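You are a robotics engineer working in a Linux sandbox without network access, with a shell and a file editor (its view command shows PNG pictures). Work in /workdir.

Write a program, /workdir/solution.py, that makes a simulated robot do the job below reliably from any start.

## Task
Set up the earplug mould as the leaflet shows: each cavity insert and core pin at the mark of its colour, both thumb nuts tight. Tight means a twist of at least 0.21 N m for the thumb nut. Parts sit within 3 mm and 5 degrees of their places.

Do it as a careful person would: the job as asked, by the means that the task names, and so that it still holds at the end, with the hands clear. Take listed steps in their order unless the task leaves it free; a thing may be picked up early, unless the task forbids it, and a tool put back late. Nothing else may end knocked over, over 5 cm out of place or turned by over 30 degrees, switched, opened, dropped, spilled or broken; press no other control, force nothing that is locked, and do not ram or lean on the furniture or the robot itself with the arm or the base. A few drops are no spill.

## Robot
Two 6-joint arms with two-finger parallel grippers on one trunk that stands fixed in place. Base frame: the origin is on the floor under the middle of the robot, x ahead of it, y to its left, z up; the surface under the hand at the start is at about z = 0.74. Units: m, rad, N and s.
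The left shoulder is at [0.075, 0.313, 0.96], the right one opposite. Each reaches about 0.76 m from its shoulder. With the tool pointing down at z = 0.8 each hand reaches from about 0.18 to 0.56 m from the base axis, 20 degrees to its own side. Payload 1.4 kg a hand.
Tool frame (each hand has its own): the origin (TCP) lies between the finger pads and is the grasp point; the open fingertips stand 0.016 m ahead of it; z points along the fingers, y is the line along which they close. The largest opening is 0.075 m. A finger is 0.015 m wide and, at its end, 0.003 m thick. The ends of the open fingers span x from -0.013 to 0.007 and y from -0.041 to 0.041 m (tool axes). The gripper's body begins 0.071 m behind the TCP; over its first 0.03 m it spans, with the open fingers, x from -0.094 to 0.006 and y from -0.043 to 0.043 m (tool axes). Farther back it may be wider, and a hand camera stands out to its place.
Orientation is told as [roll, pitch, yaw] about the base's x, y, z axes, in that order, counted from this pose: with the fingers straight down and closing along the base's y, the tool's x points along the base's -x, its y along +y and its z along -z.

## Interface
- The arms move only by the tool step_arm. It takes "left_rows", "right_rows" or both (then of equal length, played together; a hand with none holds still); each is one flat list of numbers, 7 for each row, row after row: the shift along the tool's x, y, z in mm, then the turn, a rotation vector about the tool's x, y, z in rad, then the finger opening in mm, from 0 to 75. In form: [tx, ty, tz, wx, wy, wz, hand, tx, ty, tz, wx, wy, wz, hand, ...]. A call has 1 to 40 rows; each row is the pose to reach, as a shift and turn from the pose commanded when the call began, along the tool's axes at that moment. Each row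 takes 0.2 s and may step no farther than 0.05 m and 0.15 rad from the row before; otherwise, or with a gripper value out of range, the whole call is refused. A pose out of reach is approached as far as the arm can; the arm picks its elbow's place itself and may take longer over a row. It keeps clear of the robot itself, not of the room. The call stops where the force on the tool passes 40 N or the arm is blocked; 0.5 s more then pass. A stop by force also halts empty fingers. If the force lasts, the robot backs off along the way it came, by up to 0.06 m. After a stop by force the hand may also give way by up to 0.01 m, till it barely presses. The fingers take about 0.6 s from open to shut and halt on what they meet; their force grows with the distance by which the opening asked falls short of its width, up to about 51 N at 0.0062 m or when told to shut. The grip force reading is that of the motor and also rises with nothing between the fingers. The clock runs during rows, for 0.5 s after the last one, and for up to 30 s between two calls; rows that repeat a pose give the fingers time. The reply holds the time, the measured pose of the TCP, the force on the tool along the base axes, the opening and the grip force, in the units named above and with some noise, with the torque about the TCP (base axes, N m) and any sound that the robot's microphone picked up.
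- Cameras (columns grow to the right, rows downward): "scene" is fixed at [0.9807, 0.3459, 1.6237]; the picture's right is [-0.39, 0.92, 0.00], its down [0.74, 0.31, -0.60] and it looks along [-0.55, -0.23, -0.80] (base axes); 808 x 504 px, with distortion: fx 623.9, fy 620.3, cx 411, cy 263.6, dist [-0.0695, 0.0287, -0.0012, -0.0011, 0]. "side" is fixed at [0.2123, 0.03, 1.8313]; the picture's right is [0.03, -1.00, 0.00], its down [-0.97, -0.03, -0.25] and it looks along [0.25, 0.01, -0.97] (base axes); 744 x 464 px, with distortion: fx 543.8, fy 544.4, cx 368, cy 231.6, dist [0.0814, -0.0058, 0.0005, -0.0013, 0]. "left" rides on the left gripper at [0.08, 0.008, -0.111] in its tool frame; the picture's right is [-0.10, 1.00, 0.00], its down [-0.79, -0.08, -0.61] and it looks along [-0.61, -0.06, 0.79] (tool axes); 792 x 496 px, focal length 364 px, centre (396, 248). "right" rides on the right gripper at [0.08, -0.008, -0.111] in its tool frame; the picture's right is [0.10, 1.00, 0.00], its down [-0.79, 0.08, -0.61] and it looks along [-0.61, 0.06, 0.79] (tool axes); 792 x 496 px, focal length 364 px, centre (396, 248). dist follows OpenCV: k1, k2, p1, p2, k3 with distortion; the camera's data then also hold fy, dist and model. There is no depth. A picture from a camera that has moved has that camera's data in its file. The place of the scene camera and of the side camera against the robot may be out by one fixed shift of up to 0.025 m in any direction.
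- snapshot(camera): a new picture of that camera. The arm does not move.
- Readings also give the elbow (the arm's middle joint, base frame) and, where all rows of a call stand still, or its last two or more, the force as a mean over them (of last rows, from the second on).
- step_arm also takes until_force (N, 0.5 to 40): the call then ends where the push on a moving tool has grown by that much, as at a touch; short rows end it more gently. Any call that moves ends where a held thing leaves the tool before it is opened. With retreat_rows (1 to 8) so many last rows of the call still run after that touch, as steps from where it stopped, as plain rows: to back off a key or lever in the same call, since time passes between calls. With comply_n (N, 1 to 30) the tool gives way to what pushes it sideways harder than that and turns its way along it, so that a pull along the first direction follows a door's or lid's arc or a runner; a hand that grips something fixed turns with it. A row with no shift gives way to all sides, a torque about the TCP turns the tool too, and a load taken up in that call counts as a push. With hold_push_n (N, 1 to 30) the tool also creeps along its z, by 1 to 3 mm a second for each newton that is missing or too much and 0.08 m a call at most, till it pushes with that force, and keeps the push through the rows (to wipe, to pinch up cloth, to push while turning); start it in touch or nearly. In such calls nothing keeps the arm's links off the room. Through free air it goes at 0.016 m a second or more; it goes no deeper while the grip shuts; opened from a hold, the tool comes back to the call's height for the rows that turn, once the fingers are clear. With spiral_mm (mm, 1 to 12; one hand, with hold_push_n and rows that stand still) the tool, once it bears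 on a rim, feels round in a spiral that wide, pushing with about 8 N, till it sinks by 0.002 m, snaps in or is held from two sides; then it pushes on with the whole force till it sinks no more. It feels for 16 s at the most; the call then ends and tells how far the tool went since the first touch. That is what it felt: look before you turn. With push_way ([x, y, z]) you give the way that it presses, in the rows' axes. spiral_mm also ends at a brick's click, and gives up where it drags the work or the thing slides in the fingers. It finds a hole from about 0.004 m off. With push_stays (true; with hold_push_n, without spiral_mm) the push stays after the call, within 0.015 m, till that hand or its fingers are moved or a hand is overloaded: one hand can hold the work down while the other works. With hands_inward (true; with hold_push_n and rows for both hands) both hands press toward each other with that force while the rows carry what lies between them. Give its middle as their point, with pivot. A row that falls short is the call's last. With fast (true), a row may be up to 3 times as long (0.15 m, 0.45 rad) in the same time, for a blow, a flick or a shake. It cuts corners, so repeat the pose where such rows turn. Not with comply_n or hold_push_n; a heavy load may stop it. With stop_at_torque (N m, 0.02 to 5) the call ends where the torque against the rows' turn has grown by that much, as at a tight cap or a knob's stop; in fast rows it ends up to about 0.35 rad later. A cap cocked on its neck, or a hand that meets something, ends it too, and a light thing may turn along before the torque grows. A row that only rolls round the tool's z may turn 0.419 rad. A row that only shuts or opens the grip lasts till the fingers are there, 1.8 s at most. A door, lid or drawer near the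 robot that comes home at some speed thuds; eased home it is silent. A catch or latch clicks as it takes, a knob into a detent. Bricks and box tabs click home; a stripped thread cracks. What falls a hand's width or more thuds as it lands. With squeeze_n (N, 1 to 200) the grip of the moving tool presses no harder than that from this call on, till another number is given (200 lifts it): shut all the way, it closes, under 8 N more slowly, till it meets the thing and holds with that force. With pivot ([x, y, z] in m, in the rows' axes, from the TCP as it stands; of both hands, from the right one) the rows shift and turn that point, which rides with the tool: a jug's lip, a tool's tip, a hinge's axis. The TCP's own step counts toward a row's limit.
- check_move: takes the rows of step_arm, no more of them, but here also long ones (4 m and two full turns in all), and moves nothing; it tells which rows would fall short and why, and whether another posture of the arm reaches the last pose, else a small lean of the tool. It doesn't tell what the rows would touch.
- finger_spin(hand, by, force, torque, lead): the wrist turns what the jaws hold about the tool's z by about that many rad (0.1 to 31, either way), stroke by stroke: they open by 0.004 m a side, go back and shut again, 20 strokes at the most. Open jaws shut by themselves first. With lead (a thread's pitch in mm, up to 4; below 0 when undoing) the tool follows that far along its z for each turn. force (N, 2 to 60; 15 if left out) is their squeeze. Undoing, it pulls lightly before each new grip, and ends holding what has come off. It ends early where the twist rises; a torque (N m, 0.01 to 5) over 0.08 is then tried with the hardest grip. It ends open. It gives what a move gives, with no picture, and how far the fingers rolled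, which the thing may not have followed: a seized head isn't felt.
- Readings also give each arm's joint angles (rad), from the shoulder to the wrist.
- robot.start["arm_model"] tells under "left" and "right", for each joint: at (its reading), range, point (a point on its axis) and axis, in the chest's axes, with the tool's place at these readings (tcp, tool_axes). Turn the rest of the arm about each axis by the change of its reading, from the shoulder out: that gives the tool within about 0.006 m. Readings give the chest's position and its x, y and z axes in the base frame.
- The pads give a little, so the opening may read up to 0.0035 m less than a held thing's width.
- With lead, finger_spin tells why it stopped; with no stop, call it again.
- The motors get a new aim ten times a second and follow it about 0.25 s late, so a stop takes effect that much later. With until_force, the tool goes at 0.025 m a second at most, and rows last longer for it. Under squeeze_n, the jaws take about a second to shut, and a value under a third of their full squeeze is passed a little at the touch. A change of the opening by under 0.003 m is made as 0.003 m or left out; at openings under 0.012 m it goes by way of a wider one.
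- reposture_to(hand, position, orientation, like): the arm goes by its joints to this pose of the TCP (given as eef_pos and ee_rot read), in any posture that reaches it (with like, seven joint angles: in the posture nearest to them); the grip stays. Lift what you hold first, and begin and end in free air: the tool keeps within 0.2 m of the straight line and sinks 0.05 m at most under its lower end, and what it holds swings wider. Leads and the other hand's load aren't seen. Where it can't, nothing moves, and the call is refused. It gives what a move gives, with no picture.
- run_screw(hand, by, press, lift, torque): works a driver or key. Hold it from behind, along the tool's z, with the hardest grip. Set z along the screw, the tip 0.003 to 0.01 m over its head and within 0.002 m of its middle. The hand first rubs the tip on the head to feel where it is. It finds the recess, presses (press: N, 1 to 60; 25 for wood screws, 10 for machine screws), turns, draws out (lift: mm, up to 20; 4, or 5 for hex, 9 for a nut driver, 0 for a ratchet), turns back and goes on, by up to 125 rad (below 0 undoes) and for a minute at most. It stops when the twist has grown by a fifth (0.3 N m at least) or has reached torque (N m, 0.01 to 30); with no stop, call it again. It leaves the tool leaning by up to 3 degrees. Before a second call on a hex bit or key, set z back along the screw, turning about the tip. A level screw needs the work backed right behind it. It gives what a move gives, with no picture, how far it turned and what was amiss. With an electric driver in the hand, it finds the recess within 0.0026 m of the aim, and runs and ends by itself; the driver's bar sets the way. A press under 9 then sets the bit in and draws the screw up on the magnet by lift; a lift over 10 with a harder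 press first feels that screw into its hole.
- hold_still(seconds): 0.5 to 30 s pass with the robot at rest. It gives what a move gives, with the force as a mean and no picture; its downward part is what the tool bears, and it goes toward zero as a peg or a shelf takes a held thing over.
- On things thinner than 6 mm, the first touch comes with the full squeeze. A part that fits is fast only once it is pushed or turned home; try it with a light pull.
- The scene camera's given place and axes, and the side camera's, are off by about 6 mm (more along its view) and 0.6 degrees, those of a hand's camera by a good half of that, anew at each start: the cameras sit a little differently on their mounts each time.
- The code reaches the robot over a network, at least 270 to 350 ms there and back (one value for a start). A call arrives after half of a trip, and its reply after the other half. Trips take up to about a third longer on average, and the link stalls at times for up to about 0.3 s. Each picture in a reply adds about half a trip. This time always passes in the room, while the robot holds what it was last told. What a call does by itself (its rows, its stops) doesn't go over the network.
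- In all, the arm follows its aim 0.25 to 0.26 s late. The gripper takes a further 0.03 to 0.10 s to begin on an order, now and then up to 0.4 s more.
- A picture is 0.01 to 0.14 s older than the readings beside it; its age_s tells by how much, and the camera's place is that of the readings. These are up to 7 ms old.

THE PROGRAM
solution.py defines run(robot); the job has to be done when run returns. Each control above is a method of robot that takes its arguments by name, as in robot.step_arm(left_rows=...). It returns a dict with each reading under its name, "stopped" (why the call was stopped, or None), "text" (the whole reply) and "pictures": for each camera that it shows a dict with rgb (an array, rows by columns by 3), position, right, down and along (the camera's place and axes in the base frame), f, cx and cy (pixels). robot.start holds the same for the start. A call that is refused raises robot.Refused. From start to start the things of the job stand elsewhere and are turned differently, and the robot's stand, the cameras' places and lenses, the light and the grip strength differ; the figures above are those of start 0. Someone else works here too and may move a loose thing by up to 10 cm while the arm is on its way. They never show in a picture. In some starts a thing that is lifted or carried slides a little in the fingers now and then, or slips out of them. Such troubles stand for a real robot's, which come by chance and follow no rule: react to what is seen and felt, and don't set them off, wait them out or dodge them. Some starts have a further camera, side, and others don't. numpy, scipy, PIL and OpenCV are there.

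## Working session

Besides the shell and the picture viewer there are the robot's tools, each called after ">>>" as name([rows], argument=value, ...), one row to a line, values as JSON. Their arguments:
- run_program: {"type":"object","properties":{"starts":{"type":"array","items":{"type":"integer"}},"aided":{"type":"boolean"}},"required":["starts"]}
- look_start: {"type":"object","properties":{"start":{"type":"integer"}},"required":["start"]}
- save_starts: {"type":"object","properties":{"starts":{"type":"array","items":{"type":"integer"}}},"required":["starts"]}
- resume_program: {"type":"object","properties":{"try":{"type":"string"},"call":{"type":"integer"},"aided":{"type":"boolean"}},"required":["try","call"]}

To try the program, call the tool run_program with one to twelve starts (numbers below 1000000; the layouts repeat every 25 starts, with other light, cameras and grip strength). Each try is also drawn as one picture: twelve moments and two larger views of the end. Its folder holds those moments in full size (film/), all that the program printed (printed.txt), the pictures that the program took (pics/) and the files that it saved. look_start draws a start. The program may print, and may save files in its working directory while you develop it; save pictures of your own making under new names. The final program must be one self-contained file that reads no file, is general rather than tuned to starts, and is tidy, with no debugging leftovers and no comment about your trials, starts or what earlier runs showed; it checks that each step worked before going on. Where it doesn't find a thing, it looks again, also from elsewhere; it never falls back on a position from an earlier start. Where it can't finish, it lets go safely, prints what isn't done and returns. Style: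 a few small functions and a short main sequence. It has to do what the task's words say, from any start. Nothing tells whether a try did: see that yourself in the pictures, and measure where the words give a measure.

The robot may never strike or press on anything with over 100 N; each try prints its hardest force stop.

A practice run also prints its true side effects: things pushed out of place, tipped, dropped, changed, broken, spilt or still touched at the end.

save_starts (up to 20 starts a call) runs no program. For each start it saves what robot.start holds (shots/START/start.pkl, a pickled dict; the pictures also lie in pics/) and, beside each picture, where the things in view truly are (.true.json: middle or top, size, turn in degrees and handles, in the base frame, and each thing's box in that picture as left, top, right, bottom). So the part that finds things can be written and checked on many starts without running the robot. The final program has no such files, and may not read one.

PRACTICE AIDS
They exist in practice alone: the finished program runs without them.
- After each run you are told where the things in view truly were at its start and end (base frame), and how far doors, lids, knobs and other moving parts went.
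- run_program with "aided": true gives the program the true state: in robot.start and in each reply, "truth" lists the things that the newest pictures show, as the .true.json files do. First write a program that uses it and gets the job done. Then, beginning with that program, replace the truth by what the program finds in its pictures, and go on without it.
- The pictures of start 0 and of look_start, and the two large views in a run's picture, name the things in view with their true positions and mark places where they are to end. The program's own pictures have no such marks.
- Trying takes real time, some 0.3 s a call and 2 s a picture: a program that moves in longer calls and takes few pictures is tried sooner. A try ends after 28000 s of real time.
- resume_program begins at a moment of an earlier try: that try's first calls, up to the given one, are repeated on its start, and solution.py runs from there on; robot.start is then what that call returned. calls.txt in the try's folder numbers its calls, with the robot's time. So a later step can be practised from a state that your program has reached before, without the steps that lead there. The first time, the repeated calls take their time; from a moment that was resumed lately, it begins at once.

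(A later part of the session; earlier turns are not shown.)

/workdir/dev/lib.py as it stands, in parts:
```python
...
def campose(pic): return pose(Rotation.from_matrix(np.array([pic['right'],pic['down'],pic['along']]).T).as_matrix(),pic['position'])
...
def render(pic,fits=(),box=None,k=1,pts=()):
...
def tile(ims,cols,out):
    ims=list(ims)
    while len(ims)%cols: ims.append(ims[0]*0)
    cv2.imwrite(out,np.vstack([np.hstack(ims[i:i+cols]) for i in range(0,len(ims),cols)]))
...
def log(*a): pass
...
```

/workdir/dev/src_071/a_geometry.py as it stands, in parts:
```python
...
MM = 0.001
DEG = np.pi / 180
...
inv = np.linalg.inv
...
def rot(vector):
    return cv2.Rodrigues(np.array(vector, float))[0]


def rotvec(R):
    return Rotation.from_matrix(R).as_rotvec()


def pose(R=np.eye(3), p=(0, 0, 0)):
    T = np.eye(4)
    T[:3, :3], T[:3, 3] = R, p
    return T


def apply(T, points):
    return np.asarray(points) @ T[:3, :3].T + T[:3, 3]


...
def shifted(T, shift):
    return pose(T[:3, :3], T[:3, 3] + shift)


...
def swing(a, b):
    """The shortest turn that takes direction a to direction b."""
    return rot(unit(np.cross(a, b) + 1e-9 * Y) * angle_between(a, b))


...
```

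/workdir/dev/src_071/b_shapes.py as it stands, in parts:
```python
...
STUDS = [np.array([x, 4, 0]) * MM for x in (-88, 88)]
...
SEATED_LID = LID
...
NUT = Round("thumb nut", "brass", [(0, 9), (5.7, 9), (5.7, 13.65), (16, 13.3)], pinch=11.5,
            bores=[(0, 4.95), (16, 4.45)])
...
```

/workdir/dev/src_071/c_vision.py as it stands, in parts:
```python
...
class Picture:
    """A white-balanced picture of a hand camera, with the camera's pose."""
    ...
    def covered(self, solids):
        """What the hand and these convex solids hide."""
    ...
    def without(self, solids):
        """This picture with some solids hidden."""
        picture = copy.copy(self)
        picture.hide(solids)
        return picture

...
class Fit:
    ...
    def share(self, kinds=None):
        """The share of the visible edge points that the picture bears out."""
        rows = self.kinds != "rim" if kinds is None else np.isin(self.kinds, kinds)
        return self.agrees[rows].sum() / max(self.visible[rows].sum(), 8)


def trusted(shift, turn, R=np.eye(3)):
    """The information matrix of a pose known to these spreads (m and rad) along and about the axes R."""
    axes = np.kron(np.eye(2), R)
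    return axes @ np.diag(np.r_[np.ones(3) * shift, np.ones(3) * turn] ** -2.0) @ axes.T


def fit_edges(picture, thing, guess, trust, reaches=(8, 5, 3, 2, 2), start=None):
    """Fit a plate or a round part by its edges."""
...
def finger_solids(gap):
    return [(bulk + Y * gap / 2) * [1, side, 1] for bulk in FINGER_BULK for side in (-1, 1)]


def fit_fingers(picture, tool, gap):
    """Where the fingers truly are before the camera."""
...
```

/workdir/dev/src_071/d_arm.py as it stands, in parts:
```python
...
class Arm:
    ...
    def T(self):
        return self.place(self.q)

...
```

```bash
cd /workdir && cat > /tmp/s621.py <<'EOF'
exec(open('/workdir/dev/lib.py').read())
from PIL import Image
r='/workdir/runs/071_start621'
calls=[l.split() for l in open(r+'/calls.txt')]
snaps=[int(c[0]) for c in calls if c[-1]=='snapshot']
ps=sorted([p for p in glob.glob(r+'/pics/*.png') if not p.split('/')[-1].startswith('000')],key=lambda f:int(f.split('/')[-1].split('_')[0]))
m=dict(zip(snaps,ps))
MOUNT=pose(Rotation.from_matrix(np.array([[0.1,1,0],[-0.79,0.08,-0.61],[-0.61,0.06,0.79]]).T).as_matrix(),(0.08,-0.008,-0.111))
def load(c,gap):
    f=m[c]; d=json.load(open(f[:-4]+'.json')); d['rgb']=np.array(Image.open(f).convert('RGB')); p=Picture(d,campose(d))
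    tool=campose(d)@inv(MOUNT); fit=fit_fingers(p,tool,gap)
    tool=fit.T if fit.share()>0.7 else tool
    p.hidden=p.covered([apply(tool,s) for s in finger_solids(gap)]); return p,tool
T0=pose(rot(97*DEG*Z),(0.284,-0.057,0.792)); ims=[]
col=np.vstack([NUT.body+STUDS[0]*X,NUT.body+STUDS[0]*X+Z*0.014])
for c,gap in ((375,.0343),(377,.0433),(380,.0433),(404,.0433),(419,.0433),(446,.0433),(460,.052),(463,.0433)):
    p,tool=load(c,gap); best=None
    for dx,dy,dz in itertools.product((-12,-6,0,6,12),(-12,-6,0,6,12),(-6,0,6)):
        g=shifted(T0,np.array([dx,dy,dz])*MM); q=p.without([apply(g,col)])
        f=fit_edges(q,SEATED_LID,g,trusted(8*MM,3*DEG),(12,8,5,3,2,2))
        if best is None or f.agrees.sum()>best.agrees.sum(): best=f
    nut=apply(best.T,STUDS[0]*X+Z*0.012)
    print(c,'share',round(best.share(),2),best.agrees.sum(),'stud',nut*1000,'in tool',apply(inv(tool),nut)*1000,'tilt',rotvec(swing(Z,best.T[:3,2]))[:2]/DEG)
    ims.append(render(p,[best],(220,60,700,380),0.83))
tile(ims,4,'/workdir/view/sheet.png')
EOF
python3 /tmp/s621.py; python3 - <<'EOF'
import glob,re,numpy as np
# jump of the tracked mould at the first look after the hand has turned for screwing
out=[]
for f in sorted(glob.glob('/workdir/runs/05[3-9]*/log.txt')+glob.glob('/workdir/runs/06*/log.txt')):
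    L=open(f).read().split('\n'); state=0
    for i,l in enumerate(L):
        if 'STEP fit_nut' in l: state=1; n=0
        elif 'STEP' in l: state=0
        elif state and ' seated' in l:
            n+=1
            if n==2:
                t=[x for x in L[i-3:i] if 'track' in x][-1]
                v=[float(x) for x in re.findall(r'-?\d+\.?\d*(?:e-?\d+)?',t.split('track')[1])]
                out.append((round(float(np.hypot(v[0],v[1])),1),v[6],int(v[7]),f.split('/')[3]))
print(len(out),np.percentile([o[0] for o in out],[50,75,90,100]),sorted(out)[-8:],sorted(out,key=lambda o:o[1])[:8])
EOF
```

```text
375 share 0.96 237 stud [ 295.915 -147.84   806.69 ] in tool [ 6.113 -0.64  60.478] tilt [-1.671  1.302]
377 share 0.64 100 stud [ 305.528 -155.942  797.898] in tool [  8.83  -11.148  51.5  ] tilt [-5.658  0.908]
380 share 1.0 64 stud [ 294.579 -149.285  805.269] in tool [-3.409 -9.169 30.244] tilt [-1.587  0.784]
404 share 1.0 63 stud [ 292.805 -150.522  802.554] in tool [-3.604 -8.644 29.804] tilt [-1.728  1.369]
419 share 0.83 68 stud [ 294.547 -148.927  807.099] in tool [-4.302 11.161 35.855] tilt [-1.446  0.251]
446 share 1.0 66 stud [ 292.68  -152.222  804.405] in tool [-3.622 10.126 31.685] tilt [-1.649  0.904]
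460 share 0.95 214 stud [ 297.032 -149.506  804.879] in tool [-8.523  8.468 67.628] tilt [-1.906  0.814]
463 share 0.5 57 stud [ 306.363 -157.863  792.348] in tool [  4.631 -15.739  38.797] tilt [-0.498  4.823]
76 [0.9 1.4 1.7 2.5] [(1.7, 1.0, 162, '055_start112'), (1.7, 1.0, 215, '055_start115'), (1.8, 0.92, 107, '053_start64'), (1.8, 1.0, 66, '069_start514'), (1.8, 1.0, 213, '057_start103'), (1.9, 0.98, 155, '055_start123'), (2.5, 0.97, 101, '054_start97'), (2.5, 1.0, 169, '053_start65')] [(1.3, 0.85, 70, '054_start97'), (0.5, 0.88, 74, '054_start82'), (1.4, 0.89, 109, '053_start68'), (1.6, 0.9, 183, '054_start91'), (0.9, 0.9, 83, '057_start100'), (0.5, 0.91, 100, '057_start103'), (1.8, 0.92, 107, '053_start64'), (1.1, 0.95, 180, '057_start101')]
```

View /workdir/view/sheet.png

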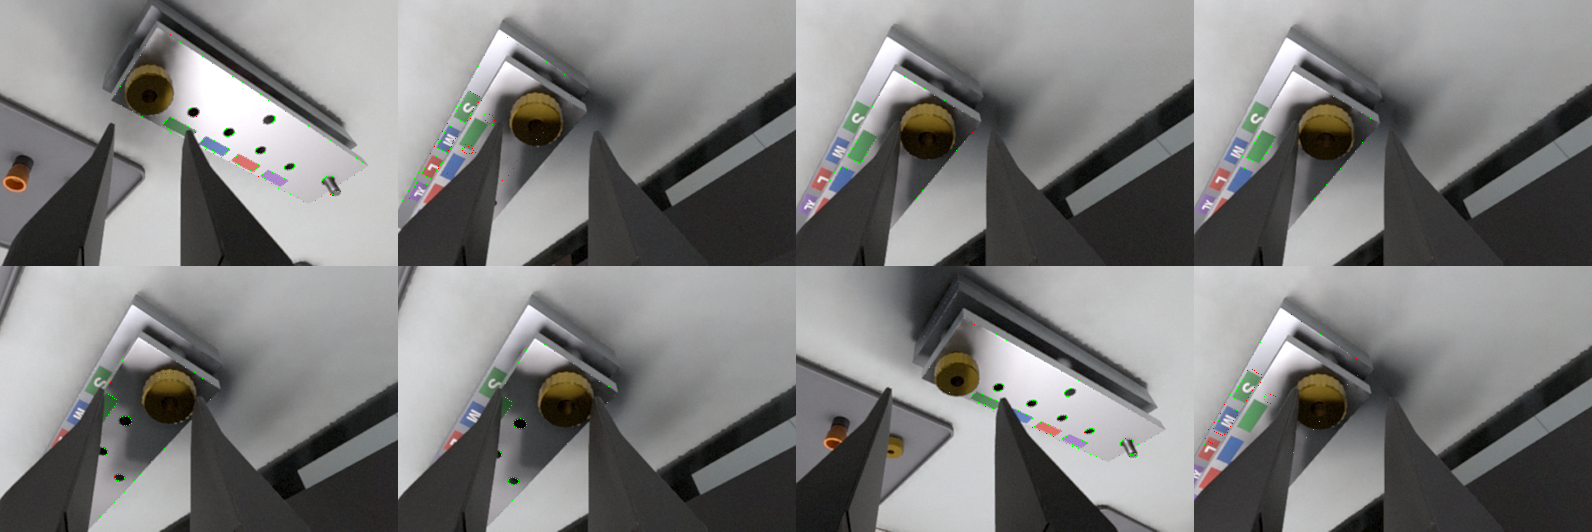

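```bash
cd /workdir; ls; wc -l src/*
```

```text
dev
exp
pics
runs
shots
solution.py
src
start0
view
   86 src/a_geometry.py
  160 src/b_shapes.py
  299 src/c_vision.py
  317 src/d_arm.py
  119 src/e_mould.py
  115 src/f_tow.py
  397 src/g_parts.py
   86 src/h_lid.py
   85 src/i_nuts.py
   43 src/z_main.py
 1707 total
```

```bash
cd /workdir; cat src/d_arm.py; cat src/i_nuts.py
```

```text
# ---------------------------------------------------------------- arms

JOINTS = [0, 1, 3, 4, 5, 6]
STIFFNESS = np.array([80, 80, 80, 10, 10, 10.0])  # N m per rad
PLAY = np.array([3.2, 1.0, 0.7, 0.7, 1.8, 0.8]) * 1e-3
LAG = np.array([[-12, -29, -21, -14, -16, -14], [12, 21, 15, 14, 16, 14]]) * 1e-3  # friction, down and up
MARGIN = np.array([0.1, 0.1, 0.3, 0.08, 0.2, 0.08])
WRIST = np.array([0, 0, 0, 1, 1, 1])
OPEN = 0.075
CLEAR = 0.865
JOINT_PACE = np.array([0.07, 0.08, 0.08, 0.12, 0.12, 0.13])
ROW_WEIGHT = np.array([1, 1, 1, 0.2, 0.2, 0.2])
# How the arm differs from its model: joint offsets, joint sag, the tool's shift and turn, and the height.
ERRORS = np.r_[np.zeros(6), 0, 0.03, 0, 0.1, 0.1, 0, np.zeros(7)]
DOUBT = np.r_[0.01, 0.02, 0.02, 0.04, 0.03, 0.05, 0, 0.02, 0.04, 0.1, 0.1, 0, [1.5 * MM] * 3, [0.4 * DEG] * 3, 4 * MM]


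class Arm:
    """One arm: its kinematics as the camera corrects them, and moves that allow for friction."""

    def __init__(self, robot, side):
        self.robot, self.side, self.sign = robot, side, 1 if side == "left" else -1
        model, chest = robot.start["arm_model"][side], np.array(robot.start["chest position"])
        self.zero = np.array(model["at"])[JOINTS]
        self.low, self.high = np.array(model["range"])[JOINTS].T
        self.points = np.array(model["point"])[JOINTS] + chest
        self.axes = unit(np.array(model["axis"])[JOINTS])
        axes = Rotation.from_matrix(np.array(model["tool_axes"]).T).as_matrix()
        self.tool = pose(axes, model["tcp"] + chest)
        self.errors, self.sights = ERRORS.copy(), []
        self.held, self.grasp, self.watched, self.stray = None, None, None, np.zeros(3)
        self.q, self.gap, self.lag, self.load = self.zero.copy(), OPEN, LAG.copy(), 0.0
        self.take(robot.start)
        self.command = self.chain(self.zero)[0]
        self.mount = inv(self.command) @ camera_pose(robot.start["pictures"][side])

    def chain(self, q):
        """The tool's pose by the nominal model, with each joint's point and axis."""
        T, points, axes = np.eye(4), [], []
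        for point, axis, turn in zip(self.points, self.axes, q - self.zero):
            points.append(apply(T, point))
            axes.append(T[:3, :3] @ axis)
            R = rot(axis * turn)
            T = T @ pose(R, point - R @ point)
        return T @ self.tool, np.array(points), np.array(axes)

    def jacobian(self, q, at=None):
        T, points, axes = self.chain(q)
        return np.c_[np.cross(axes, (T[:3, 3] if at is None else at) - points), axes].T

    def levers(self, q):
        return -self.jacobian(q, apply(self.chain(q)[0], (-0.044, 0, -0.11)))[2]

    def place(self, q):
        """The tool's true pose at these joint angles."""
        e = self.errors
        T = self.chain(q + e[:6] + e[6:12] * self.levers(q))[0] @ pose(rot(e[15:18]), e[12:15])
        return shifted(T, e[18] * Z)

    @property
    def T(self):
        return self.place(self.q)

    def solve(self, T, q=None, loose=False):
        """Joint angles that put the tool at T, or None; loose gives up the turn for the place."""
        low, high = self.low + MARGIN, self.high - MARGIN
        if q is None:
            q = self.zero * [0, 1, 1, 1, 1, 0]
            q[0] = self.axes[0, 2] * self.bearing(T[:3, 3])
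        weight = ROW_WEIGHT ** (2 if loose else 1)
        for _ in range(25):
            miss = offset(T, self.place(q)) * weight
            if norm(miss) < 5e-5:
                return q
            J = self.jacobian(q) * weight[:, None]
            step = np.linalg.solve(J.T @ J + 2e-5 * np.eye(6), J.T @ miss)
            J[:, (q <= low) & (step < 0) | (q >= high) & (step > 0)] = 0
            step = np.linalg.solve(J.T @ J + 2e-5 * np.eye(6), J.T @ miss)
            q = np.clip(q + step / max(1, np.abs(step).max() / 0.5), low, high)
            if np.abs(step).max() < 1e-5:
                break
        return q if loose else None

    def bearing(self, point):
        """The heading from the shoulder to a point."""
        return heading(point - self.points[0])

    def reaches(self, T, rise=0.0):
        """Whether the tool can be at T, and higher by rise, with the hand clear of the robot's base."""
        hand = apply(T, [self.mount[:3, 3], (-0.094, 0, -0.085), (0, 0, 0)])
        if np.any((hand[:, 0] < 0.205) & (hand[:, 2] < 0.9)):
            return False
        q = self.solve(T)
        return q is not None and self.solve(shifted(T, Z * rise), q) is not None

    def take(self, reply):
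        """Take over the readings of a reply."""
        self.reply = reply
        q = np.array(reply[self.side + "_joint angles"])[JOINTS]
        read = pose(Rotation.from_euler("xyz", reply[self.side + "_ee_rot"]).as_matrix() @ DOWN,
                    reply[self.side + "_eef_pos"])
        weight = np.array([4, 4, 4, 1, 1, 1]) / 4e-4
        J = self.jacobian(q) * weight[:, None]
        q += np.linalg.solve(J.T @ J + np.eye(6) / 5e-4 ** 2, J.T @ (offset(read, self.chain(q)[0]) * weight))
        self.q = np.clip(self.q, q - PLAY, q + PLAY)
        self.opening = reply[self.side + "_finger_gap"]

    def send(self, aims):
        """Play rows of joint aims."""
        poses = [self.command]
        for aim in aims:
            T = self.chain(np.clip(aim, self.low + 0.01, self.high - 0.01))[0]
            last, step = poses[-1], offset(T, poses[-1])
            count = int(max(norm(step[:3]) / 0.045, norm(step[3:]) / 0.14)) + 1
            poses += [nudged(last, step * (i + 1) / count) for i in range(count)]
        for first in range(1, len(poses), 40):
            part = poses[first:first + 40]
            rows = [inv(self.command) @ T for T in part]
            flat = [float(v) for D in rows for v in (*D[:3, 3] / MM, *rotvec(D[:3, :3]), self.gap / MM)]
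            self.take(self.robot.step_arm(**{self.side + "_rows": flat}))
            self.command = part[-1]
            trouble = self.reply["stopped"]
            if trouble:
                self.command = self.chain(self.q)[0]
            elif "out of reach" in self.reply["text"]:
                trouble = "fell short"
            elif self.has_lost():
                trouble = "lost its load"
            if trouble:
                log("STOP", trouble, self.opening, self.T[:3, 3], [k + str(v) for k, v in self.reply.items() if "reach" in k or "sound" in k])
                raise Mishap(f"the {self.side} arm {trouble}")

    def has_lost(self):
        return self.held is not None and self.opening < self.held.width - 7 * MM

    def recover(self):
        """After a mishap: ease off, open unless a part is carried, rise, and set a command that is known exactly."""
        with suppress(Mishap):
            self.relax()
        if self.held is None or self.has_lost():
            self.held, self.load = None, 0.0
            self.grip(max(self.gap, min(self.opening + 0.008, OPEN)))
        with suppress(Mishap):
            self.follow(self.climb(self.q, CLEAR), free=False)
        command = self.chain(np.clip(self.q, self.low + MARGIN, self.high - MARGIN))[0]
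        turn = Rotation.from_matrix(command[:3, :3] @ DOWN).as_euler("xyz")
        with suppress(self.robot.Refused):
            self.take(self.robot.reposture_to(hand=self.side, position=command[:3, 3].tolist(),
                                              orientation=turn.tolist(), like=self.reply[self.side + "_joint angles"]))
            self.command = command

    def aims(self, path, force=(0, 0, 0)):
        """The aims that draw the joints along a path against friction, with a force to spare."""
        aims, at, way = [], self.q.copy(), np.zeros(6)
        for q in path:
            moves = np.abs(q - at) > 1.5e-3
            way, at = np.where(moves, np.sign(q - at), way), np.where(moves, q, at)
            lag = np.where(way > 0, self.lag[1], np.where(way < 0, self.lag[0], self.lag.mean(axis=0)))
            aims.append(q + lag + (force + self.load * Z) @ self.jacobian(q)[:3] / STIFFNESS)
        return aims, way

    def path(self, T, pace, start=None):
        """Joint angles along the straight way to T, pace metres to a row; None if out of reach."""
        q = self.q if start is None else start
        origin = self.place(q)
        step = offset(T, origin)
        count = int(max(norm(step[:3]), norm(step[3:]) * 0.2) / pace) + 1
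        path = []
        for i in range(count):
            q = self.solve(nudged(origin, step * (i + 1) / count), q)
            if q is None:
                return None
            path.append(q)
        return path

    def follow(self, path, force=(0, 0, 0), free=True, rest=3):
        aims, way = self.aims(path, force)
        before = self.q
        self.send(aims + aims[-1:] * rest)
        if free:
            for j in np.flatnonzero(way * (path[-1] - before) > 4e-3):
                self.lag[int(way[j] > 0), j] += 0.2 * np.clip(path[-1][j] - self.q[j], -0.008, 0.008)

    def move(self, T, pace=0.008, **options):
        path = self.path(T, pace)
        if path is None:
            raise Mishap("a pose is out of reach")
        self.follow(path, **options)

    def raised(self, q, z):
        at = self.place(q)
        return q if at[2, 3] >= z else self.solve(shifted(at, Z * (z - at[2, 3])), q, loose=True)

    def climb(self, q, floor):
        """Joint angles along the way straight up to a height."""
        return [self.raised(q, z) for z in np.arange(floor, self.place(q)[2, 3], -0.015)[::-1]] or [q]

    def travel(self, T, floor=CLEAR):
        """Go up to a clear height, across by the joints, and down to T or as near to it as the arm gets."""
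        goal = self.solve(T)
        goal = self.solve(T, loose=True) if goal is None else goal
        up, down = self.climb(self.q, floor), self.climb(goal, floor)[::-1]
        count = int(np.max(np.abs(down[0] - up[-1]) / JOINT_PACE)) + 1
        across = [self.raised(q, floor) for q in np.linspace(up[-1], down[0], count + 1)[1:]]
        self.follow(up + across + down + [goal], free=False)

    def settle(self, T, within=0.7 * MM, tries=4):
        for _ in range(tries):
            self.move(T)
            if norm(offset(T, self.T) * ROW_WEIGHT / [1, 1, 2, 4, 4, 4]) < within:
                break

    def trim(self, T, point, span=0.0):
        """Flick the wrist until the shoulder alone would lower a point of the tool to where it is at T.

        The wrist sticks and slips in finer steps than the big joints; span is the lever on which the yaw counts.
        """
        extra, last = np.zeros(6), np.zeros(6)
        for count in range(12):
            at = apply(self.T, point)
            J = self.jacobian(self.q, at)[[0, 1, 2, 5]] * [0, 1, 0, 1, 1, 1] * [[1], [1], [1], [span]]
            step = np.linalg.pinv(J) @ np.r_[apply(T, point) - at, offset(T, self.T)[5] * span] * WRIST
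            miss = np.abs(step) * norm(J, axis=0)
            if norm(miss) < (0.2 + 0.03 * count) * MM:
                break
            way = np.sign(step) * (miss > 0.15 * MM)
            extra += np.where(way * last > 0, 3.5e-3, 0) - np.where(way * last < 0, 3e-3, 0)
            last = np.where(way, way, last)
            rest = self.resting() + step * np.abs(way)
            self.send([rest + way * (0.6 * np.ptp(self.lag, axis=0) + extra + 0.4 * np.abs(step)), rest, rest])
        log("   trim", count, miss[3:] * 1000)

    def dip(self, depth):
        """Lower the tool by the shoulder alone, so that the other joints stay as they are."""
        turn = -depth / self.jacobian(self.q)[2, 1] * np.eye(6)[1]
        self.follow([self.q + turn * share for share in np.linspace(0.2, 1, 5)], free=False)

    def bear(self, T, forces):
        """Strain toward T, with one of these forces to spare in each row."""
        path = [self.solve(T, self.q, loose=True)]
        self.send([self.aims(path, force)[0][0] for force in forces])

    def grip(self, gap, squeeze=200):
        self.gap = gap
        self.take(self.robot.step_arm(**{self.side + "_rows": [0, 0, 0, 0, 0, 0, gap / MM] * 3}, squeeze_n=squeeze))

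    def pinch(self, part, squeeze=200):
        """Shut the fingers on a part, and make sure by their opening that they have it."""
        gap = self.gap
        self.grip(0, squeeze)
        log("  gripped", self.opening)
        if not -4 * MM < self.opening - part.width < (MM if part is LID else 0.5 * MM):
            self.grip(max(gap, min(part.width + 0.01, OPEN)))
            raise Mishap(f"the fingers missed the {part.name}")

    def let_go(self, gap, rise):
        self.relax()
        self.grip(gap)
        self.held, self.load = None, 0.0
        self.move(shifted(self.T, Z * rise), 0.005)

    def look(self):
        picture = Picture(self.robot.snapshot(camera=self.side)["pictures"][self.side], self.T @ self.mount)
        picture.hidden = picture.covered([apply(self.T, solid) for solid in finger_solids(self.opening)])
        return picture

    def find_fingers(self):
        """Correct the camera's place on the hand by the fingers in its picture."""
        fit = fit_fingers(self.look(), self.T, self.opening)
        if fit.share() > 0.8:
            self.mount = inv(fit.T) @ self.T @ self.mount
        return fit.share() > 0.8

    def resting(self):
        return self.aims([self.q])[0][0]

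    def relax(self):
        """Stop pressing on whatever the tool touches."""
        self.send([self.resting()] * 3)

    def park(self):
        self.travel(pose(facing(0), (0.27, 0.4 * self.sign, 0.95)))

    def learn(self, fit, plate, z):
        """Correct the kinematics by all sights so far of plates that lie level and still; gives the plate's pose."""
        seen = inv(self.T) @ fit.T
        blur = max(1, (norm(seen[:3, 3] - self.mount[:3, 3]) / 0.22) ** 2) * (0.85 / fit.share()) ** 2
        self.sights.append((self.q, seen, z, blur, self.watched is plate))
        self.watched = plate

        def misfit(change):
            self.errors = ERRORS + change * DOUBT
            misses, before = [change], None
            for q, seen, z, blur, same in self.sights:
                T = self.place(q) @ seen
                misses.append(np.r_[(T[2, 3] - z) / (0.8 * MM), T[:2, 2] / (0.3 * DEG)] / blur)
                if same:
                    misses.append(offset(T, before[0])[[0, 1, 5]] / [MM, MM, 0.35 * DEG] / np.hypot(blur, before[1]))
                before = T, blur
            return np.concatenate(misses)

        start = (self.errors - ERRORS) / np.maximum(DOUBT, 1e-9)
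        change = least_squares(misfit, start, loss="soft_l1", f_scale=2, xtol=1e-2, max_nfev=15).x
        self.errors = ERRORS + change * DOUBT
        log("   learn", len(self.sights), round(blur, 1), misfit(change)[-6:], self.errors[:6] * 1000)
        return self.T @ seen


class Mishap(Exception):
    """A step that has gone wrong."""


def camera_pose(data):
    axes = Rotation.from_matrix(np.array([data["right"], data["down"], data["along"]]).T)
    return pose(axes.as_matrix(), data["position"])


# ---------------------------------------------------------------- the thumb nuts

PITCH = 1.25 * MM
STROKE = 1.6
TWIST = 0.42  # N m at the wrist, which reads up to 0.1 N m more than the nut gets
WIND_UP = 0.085


def on_nut(arm, nut, yaw):
    """The upright tool pose that has a nut's knurl in the middle of the pads."""
    R = facing(arm.bearing(nut) + yaw)
    return pose(R, nut + Z * (0.004 + TIP) + R[:, 0] * 0.003)


def turning(arm, nut, yaw):
    """Joint angles that turn the tool about a nut to a yaw."""
    start, path = wrap(heading(-arm.T[:3, 0]) - arm.bearing(nut)), [arm.q]
    for turn in np.linspace(start, yaw, int(abs(yaw - start) / 0.13) + 2)[1:]:
        path.append(arm.solve(on_nut(arm, nut, turn), path[-1], loose=True))
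    return path[1:]


def stroke(arm, nut):
    """Turn a nut on by half a turn with a light grip; False if it resists on the way."""
    arm.pinch(NUT, 25)
    for yaw in np.linspace(STROKE, -STROKE, 9)[1:]:
        aims = arm.aims(turning(arm, nut, yaw))[0]
        arm.send(aims + aims[-1:])
        twist = (aims[-1][5] - arm.q[5] - arm.lag[1, 5]) * STIFFNESS[5]
        log("   twist", round(twist, 2), round(arm.opening * 1000, 1))
        if twist > 0.22:
            return False
    return True


def tighten(arm):
    """Lean on the nut with the hardest grip; True once it has borne the twist, False if it runs on."""
    arm.relax()
    arm.pinch(NUT)
    borne, wind_up = [], WIND_UP
    for _ in range(12):
        before = arm.q[5]
        arm.send([arm.resting() + wind_up * np.eye(6)[5]] * 3)
        twist, holds = arm.reply[arm.side + "_wrist_torque"][2], arm.q[5] - before < wind_up / 4
        log("   tighten", round((arm.q[5] - before) * 1000, 1), twist, wind_up)
        borne = borne + [twist] if holds and twist > TWIST else []
        if holds and not borne:
            wind_up += 0.005
        if len(borne) == 3:
            print(f"thumb nut tight: the wrist reads {np.mean(borne):.2f} N m")
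            return True
        if twist < 0.15:
            break
    return False


def screw_down(arm, mould, seat, height):
    """Run a nut that stands at a height on its stud down to the lid, and tighten it."""
    arm.gap = 0.044
    arm.travel(shifted(on_nut(arm, apply(mould.T, seat.place), STROKE), Z * 0.035))
    for _ in range(24):
        height += np.clip(sight_in(arm, mould, seat, [height])[0] - height, -0.7 * MM, 0.7 * MM)
        nut = apply(mould.T, seat.place + Z * height)
        miss = norm(offset(on_nut(arm, nut, STROKE), arm.T)[:3])
        if miss > 1.5 * MM:
            arm.settle(on_nut(arm, nut, STROKE), MM, 2)
        if miss > 0.01:
            continue
        if (not stroke(arm, nut) or height < MM) and tighten(arm):
            arm.let_go(0.044, 0.04)
            return check_seated(arm, mould, seat, 0)
        arm.relax()
        arm.grip(0.044)
        arm.follow(turning(arm, nut, STROKE), free=False, rest=2)
        height = max(height - PITCH / 2, 0)
    raise Mishap("the thumb nut does not come tight")


def fit_nut(arms, mould, seat):
    height = seat_part(arms, mould, seat)
    make_way(arms, arms[0])
    screw_down(arms[0], mould, seat, height)
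    mould.add(NUT, seat.place)
```

```bash
cd /workdir; cat src/e_mould.py src/f_tow.py src/z_main.py src/h_lid.py
```

```text
# ---------------------------------------------------------------- the mould and the search for things

VIEWS = [(0.36, 0.25, 5), (0.43, 0.22, 20), (0.38, 0.08, 5), (0.34, 0.44, 5), (0.24, 0.25, 5), (0.24, 0.05, 5),
         (0.43, 0.38, 20), (0.43, 0.06, 20)]
BOLSTER_TOP = TABLE + 0.026


def views(arm):
    """Pictures of the arm's side of the bench from one place after another; a new search takes new places."""
    for x, y, lean in VIEWS:
        T = pointing(arm, np.array([x, y * arm.sign, 0.95]) + arm.stray, lean)
        if T is not None:
            arm.travel(T)
            yield arm.look()
    arm.stray = 0.035 * level(heading(arm.stray) + 2.4) - 0.02 * Z


def pointing(arm, point, least_lean, distance=0.0, turn=0.0, rise=0.0):
    """The most upright tool pose in easy reach whose fingertips point at a point from a distance, or None."""
    outward = arm.bearing(point)
    for lean, yaw in itertools.product(range(least_lean, 50, 5), (outward + turn, outward + turn / 2)):
        R = facing(yaw, lean * DEG)
        T = pose(R, point - R[:, 2] * (TIP + distance))
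        if arm.reaches(shifted(T, 0.015 * level(outward)), rise) and arm.reaches(T):
            return T
    return None


class Mould:
    """The bolster with what has been put on it; T is the pose of its uppermost plate, and z is its height."""

    def __init__(self):
        self.T, self.trust, self.plate, self.z = None, None, BOLSTER, BOLSTER_TOP
        self.fitted, self.around = [], []

    def add(self, part, place):
        self.fitted.append((part, place))
        self.plate = self.plate.bearing(*place[:2] / MM, (place[2] + part.height) / MM, part.width / 2 / MM,
                                        part.top_rings)

    def cover(self):
        self.T, self.plate, self.z = self.T @ pose(p=LID_SEAT), SEATED_LID, self.z + LID_SEAT[2]

    def lies_under(self, point):
        return np.all(np.abs(apply(inv(self.T), point)[:2]) < (0.12, 0.05))

    def posts(self):
        """Upright cylinders (x, y, top, radius) that cover the mould."""
        body = [(x, y, 0, 0.017) for x in np.linspace(-0.09, 0.09, 13) for y in (-0.019, 0.017)]
        return [np.r_[apply(self.T, post[:3]), post[3]] for post in body + self.plate.posts]

    def levelled(self, T):
        return pose(rot(heading(T[:3, 0]) * Z), [*T[:2, 3], self.z])

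    def see(self, arm, picture):
        """Find the mould in a picture; the arm learns from the sight."""
        fit = find_plate(picture, self.plate, self.z, self.T)
        if fit is None or not on_bench(fit.T[:3, 3]):
            return False
        T = arm.learn(fit, self.plate, self.z)
        picture.camera = arm.T @ arm.mount
        trust = trusted(np.array([3, 3, 0.7]) * MM, np.array([0.2, 0.2, 2]) * DEG)
        fit = fit_edges(picture, self.plate, self.levelled(T), trust, (3, 2, 2))
        self.T, self.trust = fit.T, fit.trust
        return True

    def track(self, picture):
        """Follow the mould in a picture that shows only a little of it."""
        anchor = trusted(np.array([1, 1, 2 * MM]), np.array([0.7 * DEG, 0.7 * DEG, 1]))
        guess = nudged(self.T, np.linalg.solve(self.trust + anchor, anchor @ offset(self.levelled(self.T), self.T)))
        fit = fit_edges(picture, self.plate, guess, self.trust + anchor, (4, 3, 2, 2))
        if fit.share() < 0.8:
            wide = fit_edges(picture, self.plate, guess, trusted(3 * MM, DEG) + anchor, (16, 12, 8, 5, 3, 2, 2))
            log("   narrow", round(fit.share(), 2), round(wide.share(), 2))
            fit = wide if wide.share() > fit.share() + 0.05 else fit
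        log("   track", (offset(fit.T, self.T) * U6), round(fit.share(), 2), fit.agrees.sum())
        found = fit.share() > 0.5 and fit.agrees.sum() > 20
        if found:
            self.T, self.trust = fit.T, fit.trust
        return found

    def visit(self, arm, distance, turn=0.0, place=(0, 0, 0)):
        """Look at a place of the mould from a distance; True if the mould is seen."""
        T = pointing(arm, apply(self.T, place), 10, distance, turn)
        if T is None:
            return False
        arm.travel(T)
        return self.see(arm, look_holding(arm) if arm.held else arm.look())

    def overview(self, arm):
        """Look at the mould, and search for it if it is not where it was."""
        if not (any(self.visit(arm, *view) for view in ((0.11, 0), (0.12, 0.6), (0.12, -0.6), (0.18, 0)))
                or any(self.see(arm, picture) for picture in views(arm))):
            raise Mishap("the mould is not to be seen")


def make_way(arms, arm):
    """Park the other arm."""
    for other in arms:
        if other is not arm and other.T[1, 3] * other.sign < 0.37:
            other.park()


def calibrate(arms, mould):
    """Learn the first arm's errors from its fingers and from the bolster, seen from several sides."""
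    arm, fingers = arms[0], False
    make_way(arms, arm)
    arm.sights, arm.watched = [], None
    for _ in views(arm):
        fingers = fingers or arm.find_fingers()
        if fingers and mould.see(arm, arm.look()):
            break
    else:
        raise Mishap("the bolster is not to be seen")
    if sum(mould.visit(arm, *view) for view in ((0.18, 0), (0.13, 0.7), (0.13, -0.7), (0.11, 0))) < 2:
        raise Mishap("the bolster is hard to see")
    mould.around += [spot for spot in next(views(arm)).spots() if not mould.lies_under(spot)]


# ---------------------------------------------------------------- drawing the bolster within reach

FRONT, ASIDE = 0.3, -0.06  # where on the bench both arms get at all of the mould
TRAIL = 0.18  # the bolster pivots so far behind the stud that is pulled
COLLAR = 0.005


def stretch(arms, T):
    """How far the arms must stretch to a bolster at T, as a share of what they can do with upright tools."""
    def farthest(arm, points):
        return norm((apply(T, points) - arm.points[0])[:, :2], axis=1).max()

    return max(farthest(arms[0], [X * x for x in ROW.values()]) / 0.54, farthest(arms[1], STUDS) / 0.462)


def trail(T, stud, goal):
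    """The poses that the bolster passes as one stud is pulled straight to a goal."""
    start = apply(T, stud)
    pivot, poses = start - np.sign(stud[0]) * T[:3, 0] * TRAIL, []
    for place in np.linspace(start, [*goal, start[2]], int(norm(goal - start[:2]) / 0.008) + 2):
        pivot = place + unit(pivot - place) * TRAIL
        R = rot(heading((place - pivot) * stud[0]) * Z)
        poses.append(pose(R, place - R @ stud))
    return poses


def free_lane(mould):
    """Where the widest lane runs between the things to either side of the bolster."""
    edges = [y for x, y, _ in mould.around if FRONT < x < 0.62] + [-1, 1]
    edges = np.sort(np.clip(edges, mould.T[1, 3] - 0.25, mould.T[1, 3] + 0.25))
    widest = np.diff(edges).argmax()
    return edges[widest:widest + 2].mean()


def next_tow(T, lane):
    """The stud to pull and its goal; the bolster is brought out and turned in stages, to keep it off the trays."""
    near, far = sorted(STUDS, key=lambda stud: apply(T, stud)[0])
    front, back = apply(T, near), apply(T, far)
    angle = heading(back - front)
    side = 1 if angle > -8 * DEG else -1
    if front[0] > FRONT + 0.04:
        return near, np.array([FRONT - 0.01, np.clip(front[1], lane - 0.05, lane + 0.05)])
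    if abs(angle) < 48 * DEG:
        if side * (lane - front[1]) < 0.06:
            return near, np.array([FRONT - 0.01, lane - side * 0.09])
        return far, np.array([FRONT, front[1] + side * 0.19])
    way = np.sign(ASIDE - T[1, 3])
    return max(STUDS, key=lambda stud: way * apply(T, stud)[1]), np.array([FRONT, ASIDE + way * 0.088])


def on_collar(T, stud, turn, lean):
    """The tool pose that holds a stud's collar, turned against the bolster by turn."""
    R = facing(heading(T[:3, 0]) + turn, lean * DEG)
    return pose(R, apply(T, stud) + Z * COLLAR - R[:, 2] * TIP)


def plan_tow(arms, poses, stud):
    start = apply(poses[0], stud)
    arms = sorted(arms, key=lambda arm: norm(start - arm.points[0]))
    for lean, arm, aside in itertools.product(range(5, 45, 5), arms, (0, 25, -25, 50, -50, 75, -75)):
        outward = unit((start - arm.points[0]) * [1, 1, 0])
        turn = heading(outward) + aside * DEG - heading(poses[0][:3, 0])
        tools = [on_collar(T, stud, turn, lean) for T in [poses[-1], *poses[::4]]]
        if all(arm.reaches(shifted(T, 0.02 * outward), 0.06) and arm.reaches(T) for T in tools):
            return arm, turn, lean
    raise Mishap("the bolster is out of reach")


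def pull(arm, mould, tools):
    """Draw the bolster through these tool poses with as much force as it needs, taking some of its weight."""
    force, grasp = 6 * unit((tools[-1] - tools[0])[:3, 3]), inv(arm.T) @ mould.T
    stages = [tools[first:first + 4] for first in range(1, len(tools), 4)]
    for index, stage in enumerate(stages + [tools[-1:]] * 6):
        arm.follow([arm.solve(T, arm.q, loose=True) for T in stage], force + 7 * Z, free=False, rest=1)
        mould.T = mould.levelled(arm.T @ grasp)
        behind = (stage[-1] - arm.T)[:3, 3] * [1, 1, 0]
        force = force + 130 * behind
        log("  tow", force, behind * 1000, (stage[-1] - arm.T)[2, 3] * 1000)
        if norm(behind) > 0.06 or norm(force) > 25 or (index >= len(stages) - 1 and behind @ unit(force) < 0.012):
            break


def tow(arms, mould, stud, goal):
    """Pull the bolster, which the second arm has just seen, over the bench by the collar of one stud."""
    arm, turn, lean = plan_tow(arms, trail(mould.T, stud, goal), stud)
    if arm is not arms[1]:
        make_way(arms, arm)
        mould.overview(arm)
    planned = mould.T
    arm.gap = 0.042
    arm.travel(shifted(on_collar(mould.T, stud, turn, lean), Z * 0.055))
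    if mould.track(arm.look()) and norm(offset(mould.T, planned)[:3]) < 0.01:
        tools = [on_collar(T, stud, turn, lean) for T in trail(mould.T, stud, goal)]
        arm.settle(tools[0], 1.5 * MM)
        arm.grip(0)
        log('collar', arm.opening)
        if abs(arm.opening - 0.02) < 0.004:
            for watcher in arms:
                watcher.watched = None
            pull(arm, mould, tools)
        arm.let_go(0.042, 0.05)


def bring_near(arms, mould):
    lane = free_lane(mould)
    log("lane", lane)
    for _ in range(8):
        make_way(arms, arms[1])
        mould.overview(arms[1])
        if stretch(arms, mould.T) < 1:
            return
        tow(arms, mould, *next_tow(mould.T, lane))
    raise Mishap("the bolster could not be drawn within reach")


# ---------------------------------------------------------------- the job

def steps(arms, mould):
    """The steps of the leaflet, in its order; the first arm that a step is given takes the lead in it."""
    left, right = arms, arms[::-1]
    yield "finding the bolster with the right hand", partial(calibrate, right, mould)
    yield "finding the bolster with the left hand", partial(calibrate, left, mould)
    yield "bolster", partial(bring_near, left, mould)
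    for c, part in INSERTS.items():
        yield part.name, partial(fit_part, left, mould, Seat(part, (ROW[c], -0.002, -0.012), 0.012, lean=10))
    yield "lid", partial(fit_lid, right, mould, Seat(LID, LID_SEAT, 0.024))
    for number, stud in zip(("first", "second"), STUDS):
        yield number + " thumb nut", partial(fit_nut, right, mould, Seat(NUT, stud * X, 0.014, rest=0.007))
    for c, part in PINS.items():
        yield part.name, partial(fit_part, left, mould, Seat(part, (ROW[c], -0.006, -0.022), 0.021, lean=25))
    yield "nozzle", partial(fit_part, right, mould, Seat(NOZZLE, (0, 0.017, -0.0088), 0.0088, lean=25))


def persist(step, arms):
    """Do a step, and after a mishap try it again."""
    for _ in range(6):
        try:
            step()
            return True
        except (Mishap, arms[0].robot.Refused) as mishap:
            print("trouble:", mishap)
            log("TROUBLE", mishap)
            for arm in arms:
                arm.recover()
    return False


def run(robot):
    arms, mould = [Arm(robot, side) for side in ("left", "right")], Mould()
    work = list(steps(arms, mould))
    while work and persist(work[0][1], arms):
        work.pop(0)
    for arm in arms:
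        persist(lambda: arm.held and put_down(arm, mould), arms)
        persist(arm.park, arms)
    print("not done: " + ", ".join(name for name, _ in work) if work else "the mould is set up")


# ---------------------------------------------------------------- the lid

def find_lid(arm):
    """The pose of the lid, on the rails of its tray or lower down."""
    for picture in views(arm):
        fit = find_plate(picture, LID, TABLE + 0.024)
        if fit and on_bench(fit.T[:3, 3]):
            return fit.T
    raise Mishap("the lid is not to be seen")


def lid_hold(arm, mould, lid):
    """The tool's pose against the lid, across its middle, with which the arm can take it and lay it on the mould."""
    outward = arm.bearing(lid[:3, 3])
    for roll, lean, turn in itertools.product(range(0, 24, 3), (0, 10, -10, 20), (0, np.pi)):
        R = facing(turn, lean * DEG, np.sign(np.sin(outward - heading(lid[:3, 0]) - turn)) * roll * DEG)
        hold = pose(R, -Z * min(0.015 - 0.0003 * roll, max(lid[2, 3] - TABLE - 0.004, 0.007)) - R[:, 2] * TIP)
        if (arm.reaches(shifted(lid @ hold, 0.008 * level(outward)), 0.04) and arm.reaches(lid @ hold)
                and arm.reaches(mould.T @ pose(p=LID_SEAT) @ hold, 0.06)):
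            return hold
    raise Mishap("the lid is out of reach")


def free_lid(arms, mould):
    """The pose of the loose lid; if it has fallen too near the bolster for a finger, the bolster is drawn aside."""
    arm = arms[0]
    for _ in range(3):
        make_way(arms, arm)
        mould.visit(arm, 0.11)
        lid = find_lid(arm)
        at = apply(inv(mould.T), lid[:3, 3])
        if abs(at[1]) < 0.04 or clearance(lid @ lid_hold(arm, mould, lid), OPEN, mould.posts()) > 2 * MM:
            break
        stud = STUDS[int(at[0] > 0)]
        tow(arms[::-1], mould, stud, apply(mould.T, stud - Y * np.copysign(0.045, at[1]))[:2])
    return lid


def take_lid(arm, mould, lid):
    hold, arm.gap = lid_hold(arm, mould, lid), OPEN
    log("lid", lid[:3, 3] * 1000, heading(lid[:3, 0]) / DEG, lid[:3, 2], rotvec(hold[:3, :3] @ DOWN) / DEG)
    arm.travel(shifted(lid @ hold, Z * 0.04))
    fit = find_plate(arm.look(), LID, lid[2, 3], lid)
    if fit is None or norm(offset(fit.T, lid)[:3]) > 0.02:
        raise Mishap("the lid is no longer where it was")
    log("  near lid", fit.T[:3, 3] * 1000, fit.T[:3, 2], round(fit.share(), 2))
    arm.move(shifted(fit.T @ hold, Z * 0.017), 0.005)
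    fit = fit_edges(arm.look(), LID, fit.T, fit.trust, (5, 3, 2, 2))
    log("  near lid", fit.T[:3, 3] * 1000, fit.T[:3, 2], round(fit.share(), 2))
    arm.settle(fit.T @ hold, 1.5 * MM)
    arm.pinch(LID)
    arm.held, arm.grasp, arm.load = LID, inv(arm.T) @ fit.T, 2.9
    look_holding(arm)
    arm.move(shifted(arm.T, Z * 0.035), 0.004)
    look_holding(arm)


def lay_lid(arm, mould, seat):
    arm.travel(over_seat(arm, mould, seat.place + [0, 0.07, 0.06]))
    if not mould.see(arm, look_holding(arm)):
        mould.overview(arm)
    mouth = seat.place + Z * seat.entry
    for _ in range(4):
        arm.move(over_seat(arm, mould, mouth + [0, 0.045, 0.012]), 0.005)
        watch(arm, mould, seat.place)
        arm.move(over_seat(arm, mould, mouth + Z * 0.005), 0.003)
        arm.trim(over_seat(arm, mould, mouth), arm.grasp[:3, 3], 0.088)
        arm.dip(max(standing(arm, mould, mouth)[2], 0) + 8 * MM)
        if seek(arm, mould, mouth) and work_down(arm, mould, seat.place, sway=8, push=4):
            arm.let_go(OPEN, 0.05)
            return check_seated(arm, mould, seat, 0)
        arm.move(shifted(arm.T, Z * (0.012 - standing(arm, mould, mouth)[2])), 0.003)
    raise Mishap("the lid does not go down over the studs")


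def fit_lid(arms, mould, seat):
    height, arm = left_in(arms, mould, seat), arms[0]
    if height is None and not arm.held:
        take_lid(arm, mould, free_lid(arms, mould))
    elif height is not None and height > SLACK:
        take_lid(arm, mould, mould.T @ pose(p=seat.place + Z * height))
    if arm.held:
        lay_lid(arm, mould, seat)
    mould.cover()
```

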